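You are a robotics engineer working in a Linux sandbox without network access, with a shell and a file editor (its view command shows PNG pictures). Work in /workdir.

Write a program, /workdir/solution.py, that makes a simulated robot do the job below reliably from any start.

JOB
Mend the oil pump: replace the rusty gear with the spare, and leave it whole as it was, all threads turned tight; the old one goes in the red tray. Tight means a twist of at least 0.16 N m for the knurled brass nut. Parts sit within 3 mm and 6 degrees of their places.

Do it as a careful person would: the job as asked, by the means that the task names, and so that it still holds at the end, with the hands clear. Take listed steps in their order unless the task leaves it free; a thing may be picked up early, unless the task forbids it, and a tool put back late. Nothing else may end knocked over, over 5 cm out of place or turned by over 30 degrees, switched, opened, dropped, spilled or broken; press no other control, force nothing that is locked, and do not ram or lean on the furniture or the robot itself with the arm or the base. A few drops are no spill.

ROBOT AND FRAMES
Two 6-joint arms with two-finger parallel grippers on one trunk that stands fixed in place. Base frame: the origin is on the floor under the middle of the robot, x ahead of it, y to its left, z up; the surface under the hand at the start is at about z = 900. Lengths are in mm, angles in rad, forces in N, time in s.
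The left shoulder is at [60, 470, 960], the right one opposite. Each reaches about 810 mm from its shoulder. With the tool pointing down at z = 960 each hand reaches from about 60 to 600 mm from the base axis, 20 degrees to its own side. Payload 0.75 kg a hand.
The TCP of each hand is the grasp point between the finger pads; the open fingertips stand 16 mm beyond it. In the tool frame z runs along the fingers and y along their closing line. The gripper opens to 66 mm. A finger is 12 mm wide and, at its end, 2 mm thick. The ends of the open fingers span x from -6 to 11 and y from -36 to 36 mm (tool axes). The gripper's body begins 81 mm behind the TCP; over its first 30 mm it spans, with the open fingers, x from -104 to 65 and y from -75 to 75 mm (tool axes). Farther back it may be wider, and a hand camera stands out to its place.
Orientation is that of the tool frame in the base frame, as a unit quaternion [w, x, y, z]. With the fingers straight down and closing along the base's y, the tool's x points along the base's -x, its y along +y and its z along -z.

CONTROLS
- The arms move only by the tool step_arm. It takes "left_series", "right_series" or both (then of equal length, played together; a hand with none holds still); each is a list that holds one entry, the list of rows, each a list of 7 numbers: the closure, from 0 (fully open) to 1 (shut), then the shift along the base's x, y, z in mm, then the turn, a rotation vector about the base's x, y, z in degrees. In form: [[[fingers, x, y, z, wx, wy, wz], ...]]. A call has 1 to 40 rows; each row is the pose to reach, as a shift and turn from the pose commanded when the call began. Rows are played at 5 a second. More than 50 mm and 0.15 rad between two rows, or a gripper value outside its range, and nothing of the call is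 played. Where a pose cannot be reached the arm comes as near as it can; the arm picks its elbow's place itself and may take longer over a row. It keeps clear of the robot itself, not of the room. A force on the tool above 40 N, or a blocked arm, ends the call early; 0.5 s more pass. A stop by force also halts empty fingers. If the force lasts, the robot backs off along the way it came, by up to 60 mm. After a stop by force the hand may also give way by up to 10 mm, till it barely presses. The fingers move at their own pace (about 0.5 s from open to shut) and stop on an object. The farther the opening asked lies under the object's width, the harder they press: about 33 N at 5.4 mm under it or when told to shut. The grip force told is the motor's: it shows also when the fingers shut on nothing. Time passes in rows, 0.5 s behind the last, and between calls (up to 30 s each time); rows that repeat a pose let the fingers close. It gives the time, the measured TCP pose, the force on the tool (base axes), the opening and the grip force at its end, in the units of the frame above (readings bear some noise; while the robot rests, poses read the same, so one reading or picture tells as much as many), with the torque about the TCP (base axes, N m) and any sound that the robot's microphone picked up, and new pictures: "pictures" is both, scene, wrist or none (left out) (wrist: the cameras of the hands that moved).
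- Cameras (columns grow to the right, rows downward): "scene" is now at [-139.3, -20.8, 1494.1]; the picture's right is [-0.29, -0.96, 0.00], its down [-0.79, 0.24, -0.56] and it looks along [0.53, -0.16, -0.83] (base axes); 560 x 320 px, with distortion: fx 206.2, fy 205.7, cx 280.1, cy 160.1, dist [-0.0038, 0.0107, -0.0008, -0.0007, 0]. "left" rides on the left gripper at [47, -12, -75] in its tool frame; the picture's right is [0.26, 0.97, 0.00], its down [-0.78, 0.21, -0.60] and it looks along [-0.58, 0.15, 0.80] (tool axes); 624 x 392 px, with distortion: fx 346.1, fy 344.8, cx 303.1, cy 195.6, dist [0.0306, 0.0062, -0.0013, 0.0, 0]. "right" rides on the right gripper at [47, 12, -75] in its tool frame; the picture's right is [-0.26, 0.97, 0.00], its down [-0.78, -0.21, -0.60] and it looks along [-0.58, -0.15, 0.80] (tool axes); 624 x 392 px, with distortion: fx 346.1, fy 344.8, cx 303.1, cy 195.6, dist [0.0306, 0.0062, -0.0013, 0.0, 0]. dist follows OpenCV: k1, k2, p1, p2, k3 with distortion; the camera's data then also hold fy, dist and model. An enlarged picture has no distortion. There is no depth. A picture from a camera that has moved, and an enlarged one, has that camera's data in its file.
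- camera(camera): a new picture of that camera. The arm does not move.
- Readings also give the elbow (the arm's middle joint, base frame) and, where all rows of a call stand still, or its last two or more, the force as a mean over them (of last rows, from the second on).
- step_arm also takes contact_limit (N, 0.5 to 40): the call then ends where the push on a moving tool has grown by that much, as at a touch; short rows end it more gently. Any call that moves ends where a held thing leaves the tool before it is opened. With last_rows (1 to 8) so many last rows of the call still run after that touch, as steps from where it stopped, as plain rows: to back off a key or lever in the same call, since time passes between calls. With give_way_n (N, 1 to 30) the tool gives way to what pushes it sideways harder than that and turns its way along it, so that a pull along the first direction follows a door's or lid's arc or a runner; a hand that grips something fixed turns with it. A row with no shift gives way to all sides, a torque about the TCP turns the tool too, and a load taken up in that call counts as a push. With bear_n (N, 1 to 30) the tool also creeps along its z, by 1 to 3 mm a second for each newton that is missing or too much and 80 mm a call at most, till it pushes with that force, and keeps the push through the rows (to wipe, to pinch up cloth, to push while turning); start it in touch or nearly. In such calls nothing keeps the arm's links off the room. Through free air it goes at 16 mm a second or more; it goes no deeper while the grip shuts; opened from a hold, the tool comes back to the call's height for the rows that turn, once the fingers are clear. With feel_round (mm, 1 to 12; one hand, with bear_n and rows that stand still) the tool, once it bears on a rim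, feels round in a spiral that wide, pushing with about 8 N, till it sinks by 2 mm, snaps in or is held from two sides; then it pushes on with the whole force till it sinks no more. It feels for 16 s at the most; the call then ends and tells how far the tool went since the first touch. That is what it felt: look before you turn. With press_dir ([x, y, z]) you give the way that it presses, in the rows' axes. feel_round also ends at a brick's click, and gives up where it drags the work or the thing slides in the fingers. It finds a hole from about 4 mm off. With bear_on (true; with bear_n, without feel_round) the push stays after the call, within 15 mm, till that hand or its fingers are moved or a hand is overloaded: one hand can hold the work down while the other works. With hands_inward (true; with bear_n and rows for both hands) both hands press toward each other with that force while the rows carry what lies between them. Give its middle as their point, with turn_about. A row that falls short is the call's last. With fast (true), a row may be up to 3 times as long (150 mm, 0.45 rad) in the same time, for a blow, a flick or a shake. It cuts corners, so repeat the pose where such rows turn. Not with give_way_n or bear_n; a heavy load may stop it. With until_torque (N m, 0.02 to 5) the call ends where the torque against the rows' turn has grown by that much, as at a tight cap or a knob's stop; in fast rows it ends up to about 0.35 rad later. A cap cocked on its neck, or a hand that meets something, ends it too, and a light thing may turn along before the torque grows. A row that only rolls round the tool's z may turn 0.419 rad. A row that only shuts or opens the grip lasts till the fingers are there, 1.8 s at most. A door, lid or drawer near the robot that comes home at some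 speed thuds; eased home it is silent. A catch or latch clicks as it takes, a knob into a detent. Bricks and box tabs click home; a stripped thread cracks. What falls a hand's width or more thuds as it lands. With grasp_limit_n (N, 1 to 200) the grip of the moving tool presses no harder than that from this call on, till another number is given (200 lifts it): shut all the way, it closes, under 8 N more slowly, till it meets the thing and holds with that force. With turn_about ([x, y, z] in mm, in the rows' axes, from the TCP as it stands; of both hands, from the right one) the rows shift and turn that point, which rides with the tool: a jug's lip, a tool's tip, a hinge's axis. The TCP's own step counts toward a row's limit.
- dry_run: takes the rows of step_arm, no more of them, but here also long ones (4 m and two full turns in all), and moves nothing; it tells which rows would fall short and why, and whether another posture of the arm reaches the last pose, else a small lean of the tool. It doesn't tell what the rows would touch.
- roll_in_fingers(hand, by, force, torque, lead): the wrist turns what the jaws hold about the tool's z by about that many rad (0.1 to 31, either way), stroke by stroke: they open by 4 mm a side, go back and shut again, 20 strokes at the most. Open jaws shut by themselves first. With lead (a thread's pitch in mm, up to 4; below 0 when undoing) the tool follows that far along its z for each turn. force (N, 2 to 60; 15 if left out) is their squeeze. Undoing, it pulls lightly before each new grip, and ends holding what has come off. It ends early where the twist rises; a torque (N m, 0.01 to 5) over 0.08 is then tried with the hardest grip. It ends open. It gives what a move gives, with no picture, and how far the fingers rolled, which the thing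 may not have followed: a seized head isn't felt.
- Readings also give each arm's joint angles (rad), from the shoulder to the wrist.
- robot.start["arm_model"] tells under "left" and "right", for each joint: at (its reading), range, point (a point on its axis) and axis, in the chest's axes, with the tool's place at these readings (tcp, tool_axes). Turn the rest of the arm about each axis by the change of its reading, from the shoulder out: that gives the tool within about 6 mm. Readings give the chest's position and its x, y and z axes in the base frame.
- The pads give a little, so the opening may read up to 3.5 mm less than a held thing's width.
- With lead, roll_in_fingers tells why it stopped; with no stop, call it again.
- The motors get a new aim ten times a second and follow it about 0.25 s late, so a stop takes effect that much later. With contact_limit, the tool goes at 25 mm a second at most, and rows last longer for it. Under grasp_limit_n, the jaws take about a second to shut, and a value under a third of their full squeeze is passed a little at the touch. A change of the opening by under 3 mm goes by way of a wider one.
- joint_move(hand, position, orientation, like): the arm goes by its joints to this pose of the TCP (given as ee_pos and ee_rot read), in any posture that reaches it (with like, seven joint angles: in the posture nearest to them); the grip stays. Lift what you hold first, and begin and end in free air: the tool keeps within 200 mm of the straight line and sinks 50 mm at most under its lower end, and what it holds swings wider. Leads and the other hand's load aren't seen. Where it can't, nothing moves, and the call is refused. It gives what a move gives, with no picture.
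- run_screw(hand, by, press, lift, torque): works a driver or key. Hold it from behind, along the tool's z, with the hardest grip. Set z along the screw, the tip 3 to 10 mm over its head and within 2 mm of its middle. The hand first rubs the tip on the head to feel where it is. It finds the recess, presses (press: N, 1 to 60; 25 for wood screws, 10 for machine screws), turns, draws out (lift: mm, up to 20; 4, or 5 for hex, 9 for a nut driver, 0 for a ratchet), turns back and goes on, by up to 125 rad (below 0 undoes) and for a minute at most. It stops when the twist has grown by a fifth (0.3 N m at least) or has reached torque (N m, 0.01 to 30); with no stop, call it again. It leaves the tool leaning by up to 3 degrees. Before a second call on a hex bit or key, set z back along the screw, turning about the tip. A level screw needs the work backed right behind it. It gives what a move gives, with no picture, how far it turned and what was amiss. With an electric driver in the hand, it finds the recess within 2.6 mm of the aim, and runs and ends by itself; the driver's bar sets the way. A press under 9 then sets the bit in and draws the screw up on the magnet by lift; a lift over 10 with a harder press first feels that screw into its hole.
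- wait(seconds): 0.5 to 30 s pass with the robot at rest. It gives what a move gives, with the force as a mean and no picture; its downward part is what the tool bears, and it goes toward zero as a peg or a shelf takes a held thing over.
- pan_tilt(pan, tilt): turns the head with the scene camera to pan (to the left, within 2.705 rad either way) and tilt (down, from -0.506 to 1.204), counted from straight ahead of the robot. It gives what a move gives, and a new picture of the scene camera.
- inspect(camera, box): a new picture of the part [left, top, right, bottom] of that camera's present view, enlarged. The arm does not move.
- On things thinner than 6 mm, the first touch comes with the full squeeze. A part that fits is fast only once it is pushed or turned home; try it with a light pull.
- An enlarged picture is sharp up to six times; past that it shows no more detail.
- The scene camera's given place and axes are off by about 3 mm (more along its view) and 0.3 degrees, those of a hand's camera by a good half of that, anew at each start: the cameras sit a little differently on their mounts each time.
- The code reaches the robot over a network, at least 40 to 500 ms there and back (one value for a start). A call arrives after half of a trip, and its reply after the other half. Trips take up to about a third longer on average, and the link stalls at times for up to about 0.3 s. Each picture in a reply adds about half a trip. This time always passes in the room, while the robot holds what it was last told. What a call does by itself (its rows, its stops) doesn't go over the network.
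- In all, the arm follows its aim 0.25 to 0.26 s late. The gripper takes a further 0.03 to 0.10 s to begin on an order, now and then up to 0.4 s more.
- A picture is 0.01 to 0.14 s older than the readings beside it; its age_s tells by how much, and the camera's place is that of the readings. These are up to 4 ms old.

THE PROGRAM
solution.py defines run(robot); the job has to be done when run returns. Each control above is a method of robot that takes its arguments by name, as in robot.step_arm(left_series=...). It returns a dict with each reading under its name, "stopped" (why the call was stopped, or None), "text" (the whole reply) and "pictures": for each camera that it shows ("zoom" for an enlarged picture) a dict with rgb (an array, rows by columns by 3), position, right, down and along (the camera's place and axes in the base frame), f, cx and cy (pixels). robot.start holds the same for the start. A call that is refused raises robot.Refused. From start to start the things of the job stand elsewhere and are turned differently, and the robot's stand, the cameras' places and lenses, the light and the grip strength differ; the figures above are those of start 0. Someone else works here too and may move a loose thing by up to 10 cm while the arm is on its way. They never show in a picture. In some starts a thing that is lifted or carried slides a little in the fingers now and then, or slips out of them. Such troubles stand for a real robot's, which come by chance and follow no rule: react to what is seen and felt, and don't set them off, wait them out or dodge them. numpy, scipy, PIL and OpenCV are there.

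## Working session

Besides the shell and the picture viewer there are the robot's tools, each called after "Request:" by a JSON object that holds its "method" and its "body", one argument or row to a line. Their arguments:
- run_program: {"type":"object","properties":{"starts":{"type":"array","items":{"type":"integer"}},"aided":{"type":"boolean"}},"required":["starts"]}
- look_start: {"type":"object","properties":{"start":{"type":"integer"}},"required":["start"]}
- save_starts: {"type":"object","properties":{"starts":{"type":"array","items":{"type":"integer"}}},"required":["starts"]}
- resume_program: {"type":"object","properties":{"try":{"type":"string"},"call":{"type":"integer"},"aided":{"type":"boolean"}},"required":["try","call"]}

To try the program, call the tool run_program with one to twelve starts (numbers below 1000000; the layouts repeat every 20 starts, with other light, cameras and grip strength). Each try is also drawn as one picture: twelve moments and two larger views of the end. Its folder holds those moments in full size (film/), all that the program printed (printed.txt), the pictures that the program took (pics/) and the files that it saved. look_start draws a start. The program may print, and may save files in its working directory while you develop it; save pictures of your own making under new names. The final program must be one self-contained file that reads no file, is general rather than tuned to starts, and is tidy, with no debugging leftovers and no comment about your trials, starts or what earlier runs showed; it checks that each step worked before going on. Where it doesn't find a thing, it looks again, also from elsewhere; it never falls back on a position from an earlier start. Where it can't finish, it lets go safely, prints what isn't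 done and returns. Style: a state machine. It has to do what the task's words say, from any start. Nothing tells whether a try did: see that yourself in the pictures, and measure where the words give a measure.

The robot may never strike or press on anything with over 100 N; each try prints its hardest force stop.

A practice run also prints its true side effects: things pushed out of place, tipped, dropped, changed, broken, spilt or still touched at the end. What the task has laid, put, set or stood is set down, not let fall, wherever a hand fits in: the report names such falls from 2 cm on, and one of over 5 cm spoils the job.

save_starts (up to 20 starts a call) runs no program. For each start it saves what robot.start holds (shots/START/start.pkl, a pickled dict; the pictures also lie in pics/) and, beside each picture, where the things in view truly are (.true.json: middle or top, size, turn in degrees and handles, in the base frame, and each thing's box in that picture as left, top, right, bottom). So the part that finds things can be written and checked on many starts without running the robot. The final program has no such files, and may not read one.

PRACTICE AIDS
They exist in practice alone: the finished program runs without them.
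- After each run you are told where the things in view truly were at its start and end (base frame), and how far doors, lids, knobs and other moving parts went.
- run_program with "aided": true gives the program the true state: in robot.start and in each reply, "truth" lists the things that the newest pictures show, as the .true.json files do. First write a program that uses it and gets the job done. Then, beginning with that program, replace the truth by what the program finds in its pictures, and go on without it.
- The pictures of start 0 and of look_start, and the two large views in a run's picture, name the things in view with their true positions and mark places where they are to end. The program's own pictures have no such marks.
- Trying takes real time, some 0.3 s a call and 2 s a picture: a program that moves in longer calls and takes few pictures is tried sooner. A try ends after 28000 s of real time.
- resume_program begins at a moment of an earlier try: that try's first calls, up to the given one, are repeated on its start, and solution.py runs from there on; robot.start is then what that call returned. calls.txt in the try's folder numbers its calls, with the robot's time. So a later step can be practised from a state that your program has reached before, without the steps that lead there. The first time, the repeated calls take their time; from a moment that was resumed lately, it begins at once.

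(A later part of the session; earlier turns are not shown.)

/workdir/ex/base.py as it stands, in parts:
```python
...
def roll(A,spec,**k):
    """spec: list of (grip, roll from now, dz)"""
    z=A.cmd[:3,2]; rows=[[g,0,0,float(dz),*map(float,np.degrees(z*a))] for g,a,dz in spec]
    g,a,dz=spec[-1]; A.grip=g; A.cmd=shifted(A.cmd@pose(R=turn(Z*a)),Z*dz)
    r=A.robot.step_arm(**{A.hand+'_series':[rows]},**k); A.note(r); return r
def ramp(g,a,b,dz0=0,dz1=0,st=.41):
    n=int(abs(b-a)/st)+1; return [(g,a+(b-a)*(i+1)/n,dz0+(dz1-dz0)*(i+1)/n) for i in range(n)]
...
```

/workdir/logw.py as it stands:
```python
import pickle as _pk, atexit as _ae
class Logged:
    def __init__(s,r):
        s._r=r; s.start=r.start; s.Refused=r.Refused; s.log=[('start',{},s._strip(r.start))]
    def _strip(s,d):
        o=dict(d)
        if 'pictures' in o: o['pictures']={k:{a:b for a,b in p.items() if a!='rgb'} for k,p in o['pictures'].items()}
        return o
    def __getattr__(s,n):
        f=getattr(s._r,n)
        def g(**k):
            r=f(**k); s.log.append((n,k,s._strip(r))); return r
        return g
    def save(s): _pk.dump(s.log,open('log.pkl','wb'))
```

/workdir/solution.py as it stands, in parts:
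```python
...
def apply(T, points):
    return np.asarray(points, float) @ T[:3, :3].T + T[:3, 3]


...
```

```bash
cd /workdir && ls && ls src ex runs && cat build.py && cat src/a_geom.py && cat src/b_vision.py
```

```text
an1.py
an2.py
an3.py
an4.py
an5.py
an6.py
ba.py
build.py
crop.py
dev.py
ex
kin.py
logw.py
mont.py
pics
pm.py
runs
shots
solution.py
src
start0
tab.py
v
ex:
base.py
cur.py
e1.py
e2.py
m.py

runs:
002_start1
003_start1
004_start0
004_start3
005_start12
005_start3
006_start3
006_start7
007_start12
007_start3
008_start1
008_start18
008_start3

src:
a_geom.py
b_vision.py
c_parts.py
d_kin.py
import sys,glob
# build.py [experiment file]: without one, the final program
parts=[open(f).read() for f in sorted(glob.glob('/workdir/src/[a-z]_*.py'))]
src=''.join(parts)
if len(sys.argv)>1:
    src+='\n'+open('/workdir/logw.py').read()+'\nnp.set_printoptions(precision=2,suppress=True,linewidth=200)\n'+open(sys.argv[1]).read()+'''
def run(robot):
    robot=Logged(robot)
    try: main(robot)
    finally: robot.save()
'''
open('/workdir/solution.py','w').write(src); compile(src,'s','exec')
import math

import cv2
import numpy as np
from scipy.spatial import ConvexHull
from scipy.spatial.transform import Rotation

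X, Y, Z = np.eye(3)


# ---------------------------------------------------------------- poses

def unit(v):
    return np.asarray(v, float) / (np.linalg.norm(v) + 1e-12)


def turn(vector):
    return cv2.Rodrigues(np.asarray(vector, float))[0]


def turn_vector(R):
    return Rotation.from_matrix(R).as_rotvec()


def turn_onto(a, b):
    """The shortest rotation that takes direction a to direction b."""
    c = np.cross(a, b)
    return turn(unit(c) * math.atan2(np.linalg.norm(c), np.dot(a, b)))


def angle_between(a, b):
    return math.atan2(np.linalg.norm(np.cross(a, b)), np.dot(a, b))


def wrap(a, period=2 * math.pi):
    return (a + period / 2) % period - period / 2


def heading(v):
    return math.atan2(v[1], v[0])


def level(a):
    return np.array([math.cos(a), math.sin(a), 0.0])


def pose(p=(0, 0, 0), R=None):
    T = np.eye(4)
    T[:3, 3] = p
    if R is not None:
        T[:3, :3] = R
    return T


def inv(T):
    return pose(-T[:3, :3].T @ T[:3, 3], T[:3, :3].T)


def apply(T, points):
    return np.asarray(points, float) @ T[:3, :3].T + T[:3, 3]


def shifted(T, d):
    return pose(T[:3, 3] + d, T[:3, :3])


def moved(T, d):
    """T shifted by d[:3] and turned about its own origin by d[3:], both in the outer axes."""
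    return pose(T[:3, 3] + d[:3], turn(d[3:]) @ T[:3, :3])


def difference(A, B):
    """The step d for which moved(B, d) is A."""
    return np.r_[A[:3, 3] - B[:3, 3], turn_vector(A[:3, :3] @ B[:3, :3].T)]


def turned_about(T, point, R):
    return pose(point + R @ (T[:3, 3] - point), R @ T[:3, :3])


# ---------------------------------------------------------------- pictures and edge fitting

BRIGHT, WARM = 0, 1      # the two channels in which edges are sought: luminance, red minus blue


class View:
    """One picture with its camera: T is the camera's pose, hidden marks pixels to ignore."""

    def __init__(self, picture):
        self.rgb = np.asarray(picture["rgb"])
        self.height, self.width = self.rgb.shape[:2]
        axes = np.array([picture["right"], picture["down"], picture["along"]], float).T
        self.T = pose(picture["position"], Rotation.from_matrix(axes).as_matrix())
        self.f = np.array([picture["f"], picture.get("fy", picture["f"])], float)
        self.c = np.array([picture["cx"], picture["cy"]], float)
        self.dist = np.array(picture.get("dist", np.zeros(5)), float)
        self.hidden = np.zeros((self.height, self.width), bool)
        rgb = self.rgb.astype(np.float32)
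        grey = rgb.mean(2)
        self.channels = np.dstack([24 * np.sqrt(grey + 8), 20 * (rgb[..., 0] - rgb[..., 2]) / np.sqrt(grey + 30)])
        self._slopes = {}

    def pixels(self, points):
        """Pixels of points that are given in the camera's own frame."""
        points = np.asarray(points, float)
        xy = np.clip(points[..., :2] / np.maximum(points[..., 2:], 1.0), -3, 3)
        k1, k2, p1, p2 = self.dist[:4]
        x, y = xy[..., 0], xy[..., 1]
        r2 = np.minimum(x * x + y * y, 2.5)
        radial = 1 + r2 * (k1 + k2 * r2)
        bent = np.stack([x * radial + 2 * p1 * x * y + p2 * (r2 + 2 * x * x),
                         y * radial + 2 * p2 * x * y + p1 * (r2 + 2 * y * y)], -1)
        return bent * self.f + self.c

    def project(self, points):
        return self.pixels(apply(inv(self.T), points))

    def ray(self, pixel):
        K = np.array([[self.f[0], 0, self.c[0]], [0, self.f[1], self.c[1]], [0, 0, 1]])
        xy = cv2.undistortPoints(np.array([[pixel]], float), K, self.dist).ravel()
        return self.T[:3, :3] @ unit([xy[0], xy[1], 1])

    def at_height(self, pixel, z):
        d = self.ray(pixel)
        return self.T[:3, 3] + d * (z - self.T[2, 3]) / min(d[2], -1e-3)

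    def shows(self, uv, margin=2):
        u, v = np.rint(uv[..., 0]).astype(int), np.rint(uv[..., 1]).astype(int)
        inside = (u >= margin) & (u < self.width - margin) & (v >= margin) & (v < self.height - margin)
        return inside & ~self.hidden[np.clip(v, 0, self.height - 1), np.clip(u, 0, self.width - 1)]

    def slope(self, uv, normal, channel, blur):
        """How steeply each sample's channel falls along its normal, at the pixels uv (samples x places x 2)."""
        if blur not in self._slopes:
            soft = cv2.GaussianBlur(self.channels, (0, 0), blur)
            both = [cv2.Sobel(soft, cv2.CV_32F, *order, ksize=3) for order in ((1, 0), (0, 1))]
            self._slopes[blur] = np.dstack(both) * (math.hypot(blur, 1) / 3.2)
        uv = uv.astype(np.float32)
        g = cv2.remap(self._slopes[blur], uv[..., 0], uv[..., 1], cv2.INTER_LINEAR)
        warm = (channel == WARM)[:, None]
        return -(np.where(warm, g[..., 1], g[..., 0]) * normal[:, :1] + np.where(warm, g[..., 3], g[..., 2]) * normal[:, 1:])


class Solid:
    """A convex piece of a part. cue = (channel, sign, weight) tells how its outline shows:
    sign 1 where the piece is higher in that channel than its background, -1 lower, 0 either."""

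    def __init__(self, points, cue=None, blocks=True):
        points = np.asarray(points, float)
        hull = ConvexHull(points)
        self.cue, self.blocks, self.corners = cue, blocks, points[hull.vertices]
        self.middle = self.corners.mean(0)
        self.radius = np.linalg.norm(self.corners - self.middle, axis=1).max()
        self.planes, face = np.unique(hull.equations.round(5), axis=0, return_inverse=True)
        face = face.ravel()
        edges = [(face[i], face[j], *np.delete(hull.simplices[i], k))
                 for i, around in enumerate(hull.neighbors) for k, j in enumerate(around) if i < j and face[i] != face[j]]
        edges = np.array(edges)
        self.faces, self.ends = edges[:, :2], points[edges[:, 2:]]

    def outline(self, eye):
        front = self.planes[:, :3] @ eye + self.planes[:, 3] > 0
        return self.ends[front[self.faces[:, 0]] != front[self.faces[:, 1]]]

    def hides(self, eye, points, margin=0.25):
        rays = points - eye
        reach = np.clip(rays @ (self.middle - eye) / (rays ** 2).sum(1), 0, 1)
        near = np.linalg.norm(eye + rays * reach[:, None] - self.middle, axis=1) < self.radius
        out = np.zeros(len(points), bool)
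        start = self.planes[:, :3] @ eye + self.planes[:, 3] + margin
        rate = rays[near] @ self.planes[:, :3].T
        cross = -start / np.where(np.abs(rate) < 1e-9, 1e-9, rate)
        enter = np.where(rate < 0, cross, 0).max(1, initial=0)
        leave = np.where(rate >= 0, cross, 1).min(1, initial=1)
        out[near] = enter < leave
        return out


class Line:
    """A crease on a face of a part, seen from the side that `facing` points to; the cue is that of its inside."""

    def __init__(self, points, cue, facing=Z, closed=True, inside=None):
        points = np.asarray(points, float)
        self.ends = np.stack([points, np.roll(points, -1, 0)], 1)[:None if closed else -1]
        self.middle = points.mean(0) if inside is None else np.asarray(inside, float)
        self.cue, self.facing = cue, np.asarray(facing, float)

    def outline(self, eye):
        return self.ends if (eye - self.middle) @ self.facing > 0 else self.ends[:0]


class Edges:
    """Points on the edges of a part that a view should show, in the part's own frame."""

    def __init__(self, view, part, T, others=(), spacing=4.0):
        local = inv(view.T) @ T
        eye = inv(local)[:3, 3]
        rows = [np.zeros((0, 13))]
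        for index, piece in enumerate(part):
            ends = piece.outline(eye) if piece.cue else ()
            if not len(ends):
                continue
            length = np.linalg.norm(np.diff(view.pixels(apply(local, ends)), axis=1)[:, 0], axis=1)
            length = np.minimum(length, 900) + 1e-6
            total = np.cumsum(length)
            marks = np.arange(spacing / 2, total[-1], spacing)
            k = np.searchsorted(total, marks)
            along = ends[k, 1] - ends[k, 0]
            at = ends[k, 1] - along * ((total[k] - marks) / length[k])[:, None]
            along /= np.linalg.norm(along, axis=1, keepdims=True)
            rows.append(np.c_[at, along, np.tile(np.r_[piece.middle, piece.cue, index], (len(k), 1))])
        rows = np.vstack(rows)
        seen = apply(local, rows[:, :3])
        self.expected = rows[:, 11].sum()
        rows = rows[(seen[:, 2] > 15) & view.shows(view.pixels(seen), -12)]
        for other, T_other in [(part, T), *others]:
            into = inv(T_other) @ T
            for piece in other:
                if isinstance(piece, Solid) and piece.blocks and len(rows):
                    rows = rows[~piece.hides(apply(into, eye), apply(into, rows[:, :3]))]
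        self.points, self.along, self.inside = rows[:, :3], rows[:, 3:6], rows[:, 6:9]
        self.channel, self.sign, self.weight, self.piece = rows[:, 9:].T
        self.view = view

    def image(self, T):
        """Pixels of the samples and their outward normals, for the part at T."""
        local = inv(self.view.T) @ T
        uv, ahead, inside = (self.view.pixels(apply(local, p))
                             for p in (self.points, self.points + 0.3 * self.along, self.inside))
        normal = (ahead - uv)[:, ::-1] * [1, -1]
        normal /= np.linalg.norm(normal, axis=1, keepdims=True) + 1e-9
        return uv, normal * np.where(((uv - inside) * normal).sum(1) < 0, -1, 1)[:, None]

    def contrast(self, uv, normal, blur):
        s = self.view.slope(uv, normal, self.channel, blur)
        return np.where(self.sign[:, None] == 0, np.abs(s), s * self.sign[:, None]) * self.view.shows(uv)

    def seek(self, T, reach):
        """For each sample: its normal, the pixel of the nearest strong edge along it, and a weight."""
        uv, normal = self.image(T)
        step = max(0.5, reach / 10)
        offsets = np.arange(-reach - step, reach + 1.5 * step, step)
        s = self.contrast(uv[:, None] + normal[:, None] * offsets[:, None], normal, 0.7 if reach < 5 else 1.4)
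        before, here, after = s[:, :-2], s[:, 1:-1], s[:, 2:]
        peak = (here >= before) & (here > after) & (here > 2) & (before != 0) & (after != 0)
        merit = np.where(peak, np.abs(here) / (np.abs(here) + 40) * np.exp(-(offsets[1:-1] / reach) ** 2), 0)
        i, k = np.arange(len(uv)), merit.argmax(1)
        a, b, c = before[i, k], here[i, k], after[i, k]
        offset = offsets[k + 1] + step * np.clip(0.5 * (a - c) / np.minimum(a - 2 * b + c, -1e-6), -0.5, 0.5)
        weight = np.where(peak[i, k], b * b / (b * b + 150), 0) * self.weight
        return normal, uv + normal * offset[:, None], weight, self.view.shows(uv) * self.weight

    def jacobian(self, T, normal):
        """Pixels along each normal for a shift and turn of the part (outer axes, about its origin)."""
        arm = self.points @ T[:3, :3].T
        seen = apply(inv(self.view.T), arm + T[:3, 3])
        depth = np.maximum(seen[:, 2:], 1.0)
        g = normal * self.view.f / depth
        g = np.c_[g, -(g * seen[:, :2] / depth).sum(1)] @ self.view.T[:3, :3].T
        return np.c_[g, np.cross(arm, g)]


class Fit:
    """A fitted pose: support is the weight of the edge samples that agree with it, share its part of
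    those in view, and information the inverse covariance that the edges alone give."""

    def __init__(self, T, support=0.0, share=0.0, information=None, by_piece=None):
        self.T, self.support, self.share = T, support, share
        self.information = np.zeros((6, 6)) if information is None else information
        self.by_piece = by_piece or {}


def spread(mm, degrees):
    """The inverse covariance of a pose that is known to about so many mm and degrees (one value, or one an axis)."""
    return np.diag(1 / np.r_[np.ones(3) * mm, np.radians(np.ones(3) * degrees)] ** 2)


def refine(views, part, T, prior, others=(), reaches=(8, 5, 3, 2), centre=None):
    """Pulls the pose T of a part onto the edges of the views; prior is the inverse covariance about centre."""
    centre = T if centre is None else centre
    fit = Fit(T)
    for reach in reaches:
        sets = [e for e in (Edges(view, part, T, others) for view in views) if len(e.points)]
        if not sets:
            return Fit(T)
        found = [e.seek(T, reach) for e in sets]
        scale = max(0.5, reach / 4)
        for _ in range(4):
            H, g, agree = np.zeros((6, 6)), np.zeros(6), []
            for e, (normal, target, weight, _) in zip(sets, found):
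                miss = ((target - e.image(T)[0]) * normal).sum(1)
                J = e.jacobian(T, normal)
                w = weight / (1 + (miss / scale) ** 2) / (2.5 * scale) ** 2
                H, g = H + J.T @ (J * w[:, None]), g + J.T @ (miss * w)
                agree.append(weight * np.exp(-(miss / 1.3) ** 2))
            T = moved(T, np.linalg.solve(H + prior, g - prior @ difference(T, centre)))
        agree, shown = np.concatenate(agree), np.concatenate([f[3] for f in found])
        piece = np.concatenate([e.piece for e in sets]).astype(int)
        by_piece = {int(k): (agree[piece == k].sum(), shown[piece == k].sum()) for k in np.unique(piece)}
        fit = Fit(T, agree.sum(), agree.sum() / max(shown.sum(), 1.0), H, by_piece)
    return fit


def candidates(view, part, guesses, pixels, others=(), keep=4):
    """Slides each guessed pose across the picture by up to so many pixels; returns the best matching poses."""
    step = 2.0 if pixels < 25 else 3.0
    line = np.arange(-math.ceil(pixels / step), math.ceil(pixels / step) + 1) * step
    shifts = np.stack(np.meshgrid(line, line), -1).reshape(-1, 2)
    peaks = []
    for T in guesses:
        e = Edges(view, part, T, others, spacing=6.0)
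        if len(e.points) < 5:
            continue
        uv, normal = e.image(T)
        s = e.contrast(uv[:, None] + shifts, normal, 1.8)
        score = (e.weight @ (s / (np.abs(s) + 20))).reshape(len(line), -1).astype(np.float32)
        tops = np.flatnonzero(score >= cv2.dilate(score, np.ones((5, 5), np.uint8)))
        depth = np.median(apply(inv(view.T) @ T, e.points)[:, 2])
        for k in tops[np.argsort(-score.flat[tops])[:2]]:
            peaks.append((score.flat[k], shifted(T, view.T[:3, :2] @ (shifts[k] / view.f * depth))))
    return [T for _, T in sorted(peaks, key=lambda peak: -peak[0])[:keep]]


def locate(view, part, guesses, pixels, prior, others=(), keep=4):
    """The best fit of a part that lies within so many pixels of one of the guessed poses."""
    fits = [refine([view], part, T, prior, others, (7, 4, 2.5)) for T in candidates(view, part, guesses, pixels, others, keep)]
    best = max(fits, key=lambda fit: fit.support * fit.share ** 0.5, default=Fit(guesses[0]))
    return refine([view], part, best.T, prior, others, (3, 2))
```

```bash
cd /workdir && cat src/c_parts.py src/d_kin.py && cat ex/base.py && cat ex/m.py && cat logw.py && cat dev.py
```

```text
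# ---------------------------------------------------------------- the parts, each in its own frame (mm)

def circle(r, z, at=(0, 0), n=24):
    a = np.arange(n) * 2 * math.pi / n
    return np.c_[at[0] + r * np.cos(a), at[1] + r * np.sin(a), np.full(n, float(z))]


def rounded(half_x, half_y, r, z, n=5):
    corners = []
    for k, (sx, sy) in enumerate(((1, 1), (-1, 1), (-1, -1), (1, -1))):
        a = (k + np.linspace(0, 1, n + 1)) * math.pi / 2
        corners.append(np.c_[sx * (half_x - r) + r * np.cos(a), sy * (half_y - r) + r * np.sin(a), np.full(n + 1, float(z))])
    return np.vstack(corners)


def cylinder(r, z0, z1, cue=None, at=(0, 0)):
    return Solid(np.r_[circle(r, z0, at), circle(r, z1, at)], cue)


STUDS = [(-52, -36), (52, -36), (52, 36), (-52, 36)]
DRIVER, IDLER = (-18, 0), (18, 0)
FACE = 46.0              # the body's joint face over the bench
COVER_TOP = 53.0
STUD_TOP = 64.0
NUT_HEIGHT = 18.4


def nut_shape(at=(0, 0), z=0.0):
    return [cylinder(10.8, z + 6.8, z + NUT_HEIGHT, (WARM, 1, 1), at), cylinder(7.3, z, z + 6.8, (WARM, 1, 0.7), at),
            Line(circle(4.13, z + NUT_HEIGHT, at), (BRIGHT, -1, 1))]


def cover_shape(z=0.0):
    return [Solid(np.r_[rounded(65, 49, 13, z + 0.6), rounded(65, 49, 13, z + 6), rounded(64, 48, 12, z + 7)], (BRIGHT, 1, 1)),
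            Solid(np.r_[rounded(31.9, 13.5, 13.4, z + 7), rounded(31.9, 13.5, 13.4, z + 18.9)]),
            Line(rounded(31.9, 13.45, 13.35, z + 18.9), (BRIGHT, 1, 0.5)),
            cylinder(11.2, z + 18.9, z + 21.5, None, IDLER), Line(circle(11.2, z + 21.5, IDLER), (BRIGHT, 1, 1)),
            Line(circle(7.85, z + 18.9, DRIVER), (BRIGHT, -1, 1))]


def body_shape():
    shape = [Solid(np.r_[rounded(94.85, 69.85, 1, 0), rounded(94.85, 69.85, 1, 10.9)]),
             Line(rounded(94.85, 69.85, 1, 10.9), (BRIGHT, 0, 0.5)),
             Solid(np.r_[rounded(64.75, 48.65, 12.2, 10.9), rounded(64.75, 48.65, 12.2, 45)], (WARM, -1, 1)),
             cylinder(7.0, 64.9, 86, (BRIGHT, -1, 0.3), DRIVER)]
    for s in (-1, 1):
        shape += [Solid([[s * x, y, z] for x in (55, 87.6) for y in (-13.4, 13.4) for z in (10.9, 19.1)], (WARM, -1, 1)),
                  cylinder(6.2, 19.1, 24.8, (WARM, 1, 0.4), (s * 77, 0)),
                  Solid(np.r_[circle(9.4, s * 51, (0, 28.7)), circle(9.4, s * 59.7, (0, 28.7))][:, [0, 2, 1]], (WARM, 1, 0.4))]
    return shape


def pump_shape(cover=True, nuts=range(4)):
    shape = body_shape() + (cover_shape(FACE) if cover else [])
    for k in nuts:
        shape += nut_shape(STUDS[k], COVER_TOP)
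    return shape


# Two boxes round each finger, generous, in the tool frame with y counted outward from the pad.
FINGER_BOUNDS = [[[13, -1.5, 17], [-2, -1.5, 17], [13, 4, 17], [24, -1.5, -45], [-20, -1.5, -45], [24, 30, -45], [-20, 30, -45]],
                 [[32, -1.5, -47], [35, 40, -47], [-30, -1.5, -47], [-30, 40, -47], [-30, -1.5, -70], [25, -1.5, -70], [-30, 40, -70]]]


# ---------------------------------------------------------------- the arms

JOINTS = [0, 1, 3, 4, 5, 6]      # the third reading is no joint


def from_quaternion(q):
    return Rotation.from_quat([q[1], q[2], q[3], q[0]]).as_matrix()


def to_quaternion(R):
    x, y, z, w = Rotation.from_matrix(R).as_quat()
    return [float(w), float(x), float(y), float(z)]


class Chain:
    """Forward and inverse kinematics of one arm, from the model that the robot gives."""

    def __init__(self, start, hand):
        model, chest = start["arm_model"][hand], np.array(start["chest position"], float)
        self.at = np.array(model["at"])[JOINTS]
        self.points = np.array(model["point"])[JOINTS] + chest
        self.axes = np.array([unit(axis) for axis in np.array(model["axis"])[JOINTS]])
        self.range = np.array(model["range"])[JOINTS]
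        self.tool = pose(model["tcp"] + chest, Rotation.from_matrix(np.array(model["tool_axes"]).T).as_matrix())
        self.shoulder = self.points[1]

    def forward(self, q):
        """The tool's pose, its Jacobian, and a point on each joint's axis."""
        T, axes, points = np.eye(4), np.zeros((6, 3)), np.zeros((6, 3))
        for i in range(6):
            axes[i], points[i] = T[:3, :3] @ self.axes[i], T[:3, :3] @ self.points[i] + T[:3, 3]
            R = turn(self.axes[i] * (q[i] - self.at[i]))
            T = T @ pose(self.points[i] - R @ self.points[i], R)
        T = T @ self.tool
        return T, np.vstack([np.cross(axes, T[:3, 3] - points).T, axes.T]), points

    def inverse(self, T, q):
        q = np.array(q, float)
        for _ in range(40):
            here, J, _ = self.forward(q)
            step = np.linalg.lstsq(J, difference(T, here), rcond=None)[0]
            q += step * min(1, 0.3 / (np.abs(step).max() + 1e-12))
            q[2] = max(q[2], 0.03)
            if np.abs(step).max() < 1e-5:
                break
        return q
D=np.diag([-1.,1,-1])
class Arm:
    def __init__(s,robot,hand):
        s.robot,s.hand=robot,hand; s.K=Chain(robot.start,hand); s.note(robot.start); s.cmd=s.read.copy(); s.W=np.eye(4); s.grip=0
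        s.mount=inv(s.read)@View(robot.start['pictures'][hand]).T
    def note(s,r):
        h=s.hand; s.r=r; s.read=pose(r[h+'_ee_pos'],from_quaternion(r[h+'_ee_rot'])); s.q=np.array(r[h+'_joint angles'])[JOINTS]; s.width=r[h+'_gripper_width']; s.force=np.array(r[h+'_wrist_force']); s.torque=np.array(r[h+'_torque'])
        if r.get('stopped'): print('STOPPED',r['stopped'])
    def true(s): return s.W@s.read
    def play(s,Ts,grips=None,**k):
        rows=[]
        for i,T in enumerate(Ts):
            d=difference(T,s.cmd); rows.append([s.grip if grips is None else grips[i],*map(float,d[:3]),*map(float,np.degrees(d[3:]))])
        s.grip=rows[-1][0]; s.cmd=Ts[-1]; r=s.robot.step_arm(**{s.hand+'_series':[rows]},**k); s.note(r); return r
    def aim(s,T):
        q=s.K.inverse(inv(s.W)@T,s.q); pts=s.K.forward(q)[2]; r=np.linalg.norm((pts-s.K.shoulder)[:,:2],axis=1)
        return s.K.forward(q-np.array([0,.039*r[4],.028*(r[4]-r[2]),0,0,0])*1e-3)[0]
    def jump(s,T):
        c=s.aim(T); s.note(s.robot.joint_move(hand=s.hand,position=list(c[:3,3]),orientation=to_quaternion(c[:3,:3]))); s.cmd=c
    def path(s,c,step=15):
        d=difference(c,s.cmd); n=int(max(np.linalg.norm(d[:3])/step,np.linalg.norm(d[3:])/.12))+1
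        return [moved(s.cmd,d*(i+1)/n) for i in range(n)]
    def wiggle(s,c):
        q,J,pts=s.q,*s.K.forward(s.q)[1:]; r=np.linalg.norm((pts[4]-s.K.shoulder)[:2])
        band=np.array([4,.032*r,-11,6,7,6])*1e-3
        return [moved(c,J@(band*a*(-1)**k)) for k,a in enumerate(np.linspace(1.8,.5,8))]+[c]
    def go(s,T,tol=.7,n=3,step=15):
        c=s.aim(T)
        for i in range(n):
            s.play(s.path(c,step)+s.wiggle(c)); e=difference(T,s.true()); print('   go',e[:3],np.degrees(e[3:]))
            if np.linalg.norm(e[:2])<tol and abs(e[2])<2*tol: break
            c=moved(c,e)
    def look(s):
        v=View(s.robot.camera(camera=s.hand)['pictures'][s.hand]); m=np.zeros(v.hidden.shape,np.uint8)
        for sg in (1,-1):
            for pts in FINGER_BOUNDS:
                uv=v.pixels(apply(inv(s.mount),(np.array(pts)+[0,s.width/2,0])*[1,sg,1])); cv2.fillConvexPoly(m,cv2.convexHull(uv.astype(np.int32)),1)
        v.hidden=m>0; return v
    def sight(s,M,P,px=20,update=True):
        v=s.look(); v.T=s.true()@s.mount
        fit=locate(v,M,[P],px,spread(10,3)); T=P@inv(fit.T)@s.true(); d=difference(T,s.true())
        print('   sight',round(fit.support),round(fit.share,2),d[:3],np.degrees(d[3:]))
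        if update: s.W=T@inv(s.read)
        return T

def calibrate(A,M,P):
    at=apply(P,[25,-30,115]); obs=[]
    if A.read[1,3]<-400: A.jump(pose([260,-300,1130],D))
    A.jump(pose(at,D)); A.sight(M,P,45)
    for a in (0,1.3,2.6):
        A.play(A.path(A.aim(pose(at,turn(Z*a)@D)))); T=A.sight(M,P,update=False); obs.append((A.true(),T))
    G=np.vstack([np.c_[np.eye(3),a[:3,:3]] for a,b in obs]); y=np.concatenate([b[:3,3]-a[:3,3] for a,b in obs])
    x=np.linalg.solve(G.T@G+np.diag([0,0,0,0,0,100]),G.T@y); print('mount',x,'res',G@x-y)
    A.mount=shifted(A.mount,x[3:]); A.sight(M,P)
def roll(A,spec,**k):
    """spec: list of (grip, roll from now, dz)"""
    z=A.cmd[:3,2]; rows=[[g,0,0,float(dz),*map(float,np.degrees(z*a))] for g,a,dz in spec]
    g,a,dz=spec[-1]; A.grip=g; A.cmd=shifted(A.cmd@pose(R=turn(Z*a)),Z*dz)
    r=A.robot.step_arm(**{A.hand+'_series':[rows]},**k); A.note(r); return r
def ramp(g,a,b,dz0=0,dz1=0,st=.41):
    n=int(abs(b-a)/st)+1; return [(g,a+(b-a)*(i+1)/n,dz0+(dz1-dz0)*(i+1)/n) for i in range(n)]
def q6cmd(A): return A.K.inverse(A.cmd,A.q)[5]
def tail(r): return r['text'].split('head pan')[1].split('\n')[1:]
def main(robot):
    t=robot.start['truth'][0]; P=pose([*t['centre'][:2],900],turn(Z*np.radians(t['yaw'])))
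    A=Arm(robot,'right'); M=pump_shape(); calibrate(A,M,P)
    def tr(name): return [(t['centre'],t['yaw'],t['tilt']) for t in robot.log[-1][2]['truth'] if name in t['name']]
    if t['centre'][0]>440:
        R=P[:3,:3]@turn(Z*math.pi/2)@D
        if R[0,0]>0: R=R@turn(Z*math.pi)
        R=P[:3,:3]@np.array([[1,0,0],[0,-1,0],[0,0,-1.]])
        g=pose(apply(P,[10,0,71]),R)
        A.jump(shifted(g,Z*40)); A.play([A.cmd]*2,[.3]*2); A.sight(M,P); A.go(g,n=2); A.play([A.cmd]*2,[1]*2); print('boss',A.width)
        d=unit([60-g[0,3],-470-g[1,3],0]); T0=A.true()
        for i in range(14):
            A.play([shifted(A.cmd,d*4),shifted(A.cmd,d*8),shifted(A.cmd,d*8),shifted(A.cmd,d*8)]); e=difference(A.true(),T0); print('drag',8*i+8,e[:3],np.degrees(e[3:]),A.force,A.torque)
            if A.r['stopped']: A.cmd=A.read.copy(); break
            if e[:3]@d>55: break
        A.play(A.path(A.aim(pose(A.true()[:3,3],R)))); A.play([A.cmd]*2,[.3]*2); A.play(A.path(shifted(A.cmd,Z*50))); A.look(); print(tr('body'))
        b=tr('body')[0]; P=pose([*b[0][:2],900],turn(Z*np.radians(b[1]))); A.sight(M,P)
    top=apply(P,[52,-36,NUT_HEIGHT+COVER_TOP]); R=D
    A.jump(pose(top+Z*40,R)); A.play([A.cmd]*2,[.52]*2); A.sight(M,P)
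    A.go(pose(top+Z*3,R)); A.sight(M,P); A.go(pose(top+Z*3,R))
    roll(A,ramp(.52,0,2.9-A.q[5])); print('q6',A.q[5],q6cmd(A))
    v=View(robot.start['pictures']['scene']); u=v.project(top+Z*60); box=[int(u[0]-62),int(u[1]-35),int(u[0]+62),int(u[1]+35)]
    roll(A,[(1,0,0)]); print('w',A.width); q0=A.q[5]
    for i in range(12):
        roll(A,[(1,-.04,0)]*3); print('loosen',round(-.04*(i+1),2),round(A.q[5]-q0,3),A.torque)
    total=q0-A.q[5]; off=False
    for k in range(10):
        q0=A.q[5]; a=-2.9-q0; t0=A.r['t']; fast=k in (1,2)
        r=roll(A,[(1,0,0)]+ramp(1,0,a,0,-a*1.5/6.28,st=1.2 if fast else .41) if k!=0 else ramp(1,0,a),**({'fast':True} if fast else {})); total+=q0-A.q[5]
        print('stroke',k,'dt',round(r['t']-t0,1),'turns',round(total/6.283,2),'q6',A.q[5],'nut0',apply(inv(A.true()),top),A.width,A.force,A.torque,tail(r))
        if k==0: robot.inspect(camera='scene',box=box)
        if k>=4:
            z=A.true()[2,3]; r=roll(A,[(1,0,8),(1,0,16),(1,0,16)]); print('  pull',A.true()[2,3]-z,A.force,tail(r))
            if A.true()[2,3]-z>4.5: off=True; break
            roll(A,[(1,0,-8),(1,0,-16)])
        t0=A.r['t']; a=2.9-q6cmd(A); r=roll(A,[(.52,0,0)]+ramp(.52,0,a,st=1.2 if fast else .41),**({'fast':True} if fast else {}))
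        A.look(); print('  back dt',round(r['t']-t0,1),A.q[5],'nut0',apply(inv(A.true()),top),tr('nut')[2:3],tail(r))
        if k==0: robot.inspect(camera='scene',box=box)
        want=top+Z*(3+total/6.283*1.5); e=want-A.true()[:3,3]
        if np.linalg.norm(e[:2])>2 or abs(e[2])>2.5: A.go(pose(want,A.true()[:3,:3]),n=2)
    if not off: return
    Toff=A.true(); A.look(); print('off',tr('nut'))
    roll(A,[(1,0,10),(1,0,20)]); roll(A,ramp(1,0,.75-A.q[5])); A.look(); robot.inspect(camera='right',box=[170,60,470,248]); 
    u=v.project(top); robot.inspect(camera='scene',box=[int(u[0]-46),int(u[1]-26),int(u[0]+47),int(u[1]+27)])
    roll(A,ramp(1,0,-2.9-A.q[5])); A.go(shifted(Toff,Z*0),tol=.5,n=4)
    for i in range(5):
        r=roll(A,[(1,0,-4)]*3); print('down',apply(inv(A.true()),top),A.force,tail(r))
    A.look(); print(tr('nut')); total=0
    for i in range(7):
        q0=A.q[5]; r=roll(A,ramp(1,0,.8,0,-.2)); total+=A.q[5]-q0; print('start',round(total/6.283,2),apply(inv(A.true()),top),A.force,A.torque,tail(r))
    z=A.true()[2,3]; r=roll(A,[(1,0,10),(1,0,20),(1,0,28),(1,0,28)]); print('  pull',A.true()[2,3]-z,A.force,tail(r)); A.look(); print(tr('nut'))
    if A.true()[2,3]-z>4.5: return
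    roll(A,[(1,0,-8),(1,0,-16)]); z=A.true()[2,3]; t1=total
    for k in range(9):
        roll(A,[(.52,0,0)]+ramp(.52,0,-2.9-q6cmd(A))); A.look(); print(tr('nut')[2:3])
        want=np.r_[top[:2],z-(total-t1)/6.283*1.5]; e=want-A.true()[:3,3]
        if np.linalg.norm(e[:2])>2 or abs(e[2])>2.5: A.go(pose(want,A.true()[:3,:3]),n=2)
        q0=A.q[5]; r=roll(A,[(1,0,0)]+ramp(1,0,5.8,0,-1.4,st=.3),until_torque=.1); total+=A.q[5]-q0
        print('in',round(total/6.283,2),A.q[5],apply(inv(A.true()),top),A.force,A.torque,tail(r))
        if r['stopped']: A.cmd=A.aim(A.true()); break
    if A.q[5]>1.5: roll(A,[(.52,0,0)]+ramp(.52,0,-3)); roll(A,[(1,0,0)])
    q0=A.q[5]
    for i in range(24):
        r=roll(A,[(1,.04,0)]*3); print('tighten',round(.04*(i+1),2),round(A.q[5]-q0,3),A.torque,A.width,tail(r))
    roll(A,[(.5,0,0)]); A.look(); print(tr('nut'))
import pickle as _pk, atexit as _ae
class Logged:
    def __init__(s,r):
        s._r=r; s.start=r.start; s.Refused=r.Refused; s.log=[('start',{},s._strip(r.start))]
    def _strip(s,d):
        o=dict(d)
        if 'pictures' in o: o['pictures']={k:{a:b for a,b in p.items() if a!='rgb'} for k,p in o['pictures'].items()}
        return o
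    def __getattr__(s,n):
        f=getattr(s._r,n)
        def g(**k):
            r=f(**k); s.log.append((n,k,s._strip(r))); return r
        return g
    def save(s): _pk.dump(s.log,open('log.pkl','wb'))
import json,pickle,glob,os,sys
import numpy as np,cv2
np.set_printoptions(precision=2,suppress=True,linewidth=200)
for _f in sorted(glob.glob('/workdir/src/[a-y]_*.py')): exec(compile(open(_f).read(),_f,'exec'))
def loadpic(f):
    d=json.load(open(f[:-4]+'.json')); d['rgb']=cv2.imread(f)[:,:,::-1].copy(); return d
def draw(view,part,T,others=(),im=None,s=2,col=None):
    if im is None: im=cv2.resize((255*(view.rgb[:,:,::-1]/255.)**.8).astype(np.uint8),None,fx=s,fy=s,interpolation=cv2.INTER_CUBIC)
    e=Edges(view,part,T,others)
    if len(e.points):
        uv,n=e.image(T); n,t,w,sh=e.seek(T,2)
        for p,q,ww,ss,w0 in zip(uv,t,w,sh,e.weight):
            c=(255,0,255) if ss==0 else (0,255,0) if ww>.3*w0 and np.linalg.norm(p-q)<1 else (0,0,255)
            cv2.circle(im,tuple(((p+.5)*s*16-8).astype(int)),14,col or c,-1,cv2.LINE_AA,4)
    return im
def grid(ims,n,out='/workdir/v/a.png',s=1):
    H=max(i.shape[0] for i in ims); W=max(i.shape[1] for i in ims)
    ims=[cv2.copyMakeBorder(i,0,H-i.shape[0],0,W-i.shape[1],cv2.BORDER_CONSTANT) for i in ims]
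    while len(ims)%n: ims.append(ims[0]*0)
    m=np.vstack([np.hstack(ims[i:i+n]) for i in range(0,len(ims),n)])
    if s!=1: m=cv2.resize(m,None,fx=s,fy=s,interpolation=cv2.INTER_AREA)
    cv2.imwrite(out,m)
def truth_pose(t,z=None):
    c=list(t['centre'])
    if z is not None: c[2]=z
    return pose(c,turn(Z*np.radians(t['yaw'])))
def run_pics(run):
    """(call index, name, args, reply, camera, picture) for each picture of a logged run"""
    L=pickle.load(open(run+'/log.pkl','rb')); fs=sorted(glob.glob(run+'/pics/*.png')); js=[json.load(open(f[:-4]+'.json')) if os.path.exists(f[:-4]+'.json') else None for f in fs]
    out=[]; used=set(); last=L[0][2]
    for i,(n,k,r) in enumerate(L):
        if 't' in r: last=r
        for cam,p in r.get('pictures',{}).items():
            for f,j in zip(fs,js):
                if j and f not in used and f.endswith(cam+'.png') and np.allclose(j['position'],p['position']) and abs(j['age_s']-p['age_s'])<1e-6 and abs(j['cx']-p['cx'])<1e-6:
                    used.add(f); out.append((i,n,k,last,cam,f)); break
    return L,out
```

```bash
cd /workdir && ls runs/008_start3 && cat runs/008_start3/printed.txt | tail -40 && cat runs/008_start3/calls.txt | tail -8 && python3 - <<'E'
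import pickle
L=pickle.load(open('runs/008_start3/log.pkl','rb'))
print(L[-1][2]['text'])
print(L[0][2]['text'][:1500])
E
```

```text
calls.txt
film
film.png
log.pkl
pics
printed.txt
solution.py
   sight 242 0.69 [ 1.16 -0.09  0.14] [-0.09  0.01 -0.3 ]
   go [1.13 0.23 1.35] [ 0.29 -0.06  0.05]
   go [-0.84 -0.06 -0.48] [-0.05  0.06 -0.17]
   go [-1.05  0.44 -0.78] [-0.05  0.06 -0.06]
q6 2.901 2.9040139952824964
w 20.1
loosen -0.04 -0.035 [-0.14  0.15 -0.02]
loosen -0.08 -0.077 [-0.14  0.15 -0.02]
loosen -0.12 -0.117 [-0.15  0.2  -0.04]
loosen -0.16 -0.153 [ 0.3  -0.02 -0.04]
loosen -0.2 -0.19 [ 0.27  0.03 -0.06]
loosen -0.24 -0.237 [-0.16  0.21  0.  ]
loosen -0.28 -0.27 [ 0.23  0.05 -0.01]
loosen -0.32 -0.309 [ 0.25  0.06 -0.08]
loosen -0.36 -0.349 [ 0.33 -0.02 -0.07]
loosen -0.4 -0.396 [-0.07  0.15 -0.01]
loosen -0.44 -0.438 [-0.16  0.15  0.02]
loosen -0.48 -0.469 [ 0.3   0.02 -0.08]
stroke 0 dt 3.4 turns 0.92 q6 -2.899 nut0 [-0.86 -0.3   4.38] 20.1 [-0.4  1.7  0.3] [-0.11  0.16 -0.02] []
  back dt 4.1 2.889 nut0 [-0.42 -0.77  4.28] [([309.0, -171.0, 964.0], -142.0, 0)] []
Traceback (most recent call last):
  File "solution.py", line 589, in run
    try: main(robot)
         ~~~~^^^^^^^
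  File "solution.py", line 549, in main
    r=roll(A,[(1,0,0)]+ramp(1,0,a,0,-a*1.5/6.28,st=1.2 if fast else .41) if k!=0 else ramp(1,0,a),**({'fast':True} if fast else {})); total+=q0-A.q[5]
  File "solution.py", line 516, in roll
    r=A.robot.step_arm(**{A.hand+'_series':[rows]},**k); A.note(r); return r
  File "solution.py", line 453, in g
    r=f(**k); s.log.append((n,k,s._strip(r))); return r
Refused: row 2 steps farther than a row can; nothing moved
30 42.2 s step_arm
31 43.5 s step_arm
32 44.7 s step_arm
33 48.1 s step_arm
34 48.2 s inspect
35 52.2 s step_arm
36 52.3 s camera
37 52.5 s inspect
4.51 times; it has an f, cx and cy of its own
t: 0.0
left_ee_pos: [278.1, 77.6, 1138.1]
left_ee_rot: [-0.004, 0.003, 1.0, 0.006]
left_wrist_force: [-0.8, -0.5, 0.0]
left_torque: [-0.03, 0.02, 0.0]
left_gripper_width: 66.3
left_gripper_force: 0.0
left_joint angles: [1.063, 0.445, 0.0, 0.667, 0.003, 2.046, 1.058]
left_elbow: [150.4, 309.3, 1204.5]
right_ee_pos: [290.7, -201.4, 1139.3]
right_ee_rot: [-0.003, -0.001, 1.0, -0.005]
right_wrist_force: [-1.2, -0.6, 0.5]
right_torque: [0.0, -0.01, -0.02]
right_gripper_width: 65.8
right_gripper_force: 0.2
right_joint angles: [0.862, 0.026, 0.0, 1.271, -0.002, 1.857, 0.859]
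right_elbow: [105.5, -418.1, 1256.9]
chest position: [-0.1, 0.1, 960.2]
chest axes: [[1.0, 0.0, 0.0], [0.0, 1.0, 0.0], [0.0, 0.0, 1.0]]
head pan, tilt: [0.108, 0.756]
```

View /workdir/start0/pics/000_scene.png

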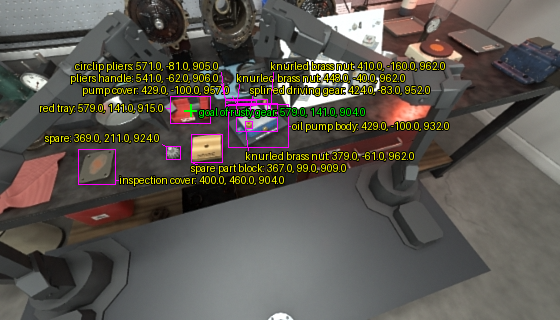

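```bash
cd /workdir && python3 - <<'E'
s=open('ex/m.py').read()
a=s.index("    if t['centre'][0]>440:"); b=s.index("    top=apply(P,[52,-36")
s=s[:a]+s[b:]
s=s.replace("""    for i in range(12):
        roll(A,[(1,-.04,0)]*3); print('loosen',round(-.04*(i+1),2),round(A.q[5]-q0,3),A.torque)
""","""    for nm,spec,k in (('z+roll',[(1,-.41,.1)],{}),('fast pure 1.2',[(1,-1.2,0)],{'fast':True}),('fast pure .8',[(1,-.8,0)],{'fast':True}),('fast .44',[(1,-.44,.1)],{'fast':True})):
        c=A.cmd.copy()
        try: roll(A,spec,**k); print(nm,'ok',A.q[5])
        except robot.Refused as e: print(nm,e); A.cmd=c
""")
s=s.replace("fast=k in (1,2)","fast=False")
s=s.replace("r=roll(A,[(1,0,0)]+ramp(1,0,a,0,-a*1.5/6.28,st=1.2 if fast else .41) if k!=0 else ramp(1,0,a),**({'fast':True} if fast else {}))","r=roll(A,[(1,0,0)]+ramp(1,0,a)+[(1,a,-a*1.5/6.28)])")
s=s.replace("roll(A,ramp(1,0,.8,0,-.2))","roll(A,ramp(1,0,.8)+[(1,.8,-.2)])")
s=s.replace("ramp(1,0,5.8,0,-1.4,st=.3),until_torque=.1)","ramp(1,0,5.8,st=.3)+[(1,5.8,-1.4)],until_torque=.1)")
open('ex/m.py','w').write(s)
E
cat ex/base.py ex/m.py > ex/cur.py; python3 build.py ex/cur.py; grep -n "z=A.cmd" solution.py
```

```text
514:    z=A.cmd[:3,2]; rows=[[g,0,0,float(dz),*map(float,np.degrees(z*a))] for g,a,dz in spec]
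```

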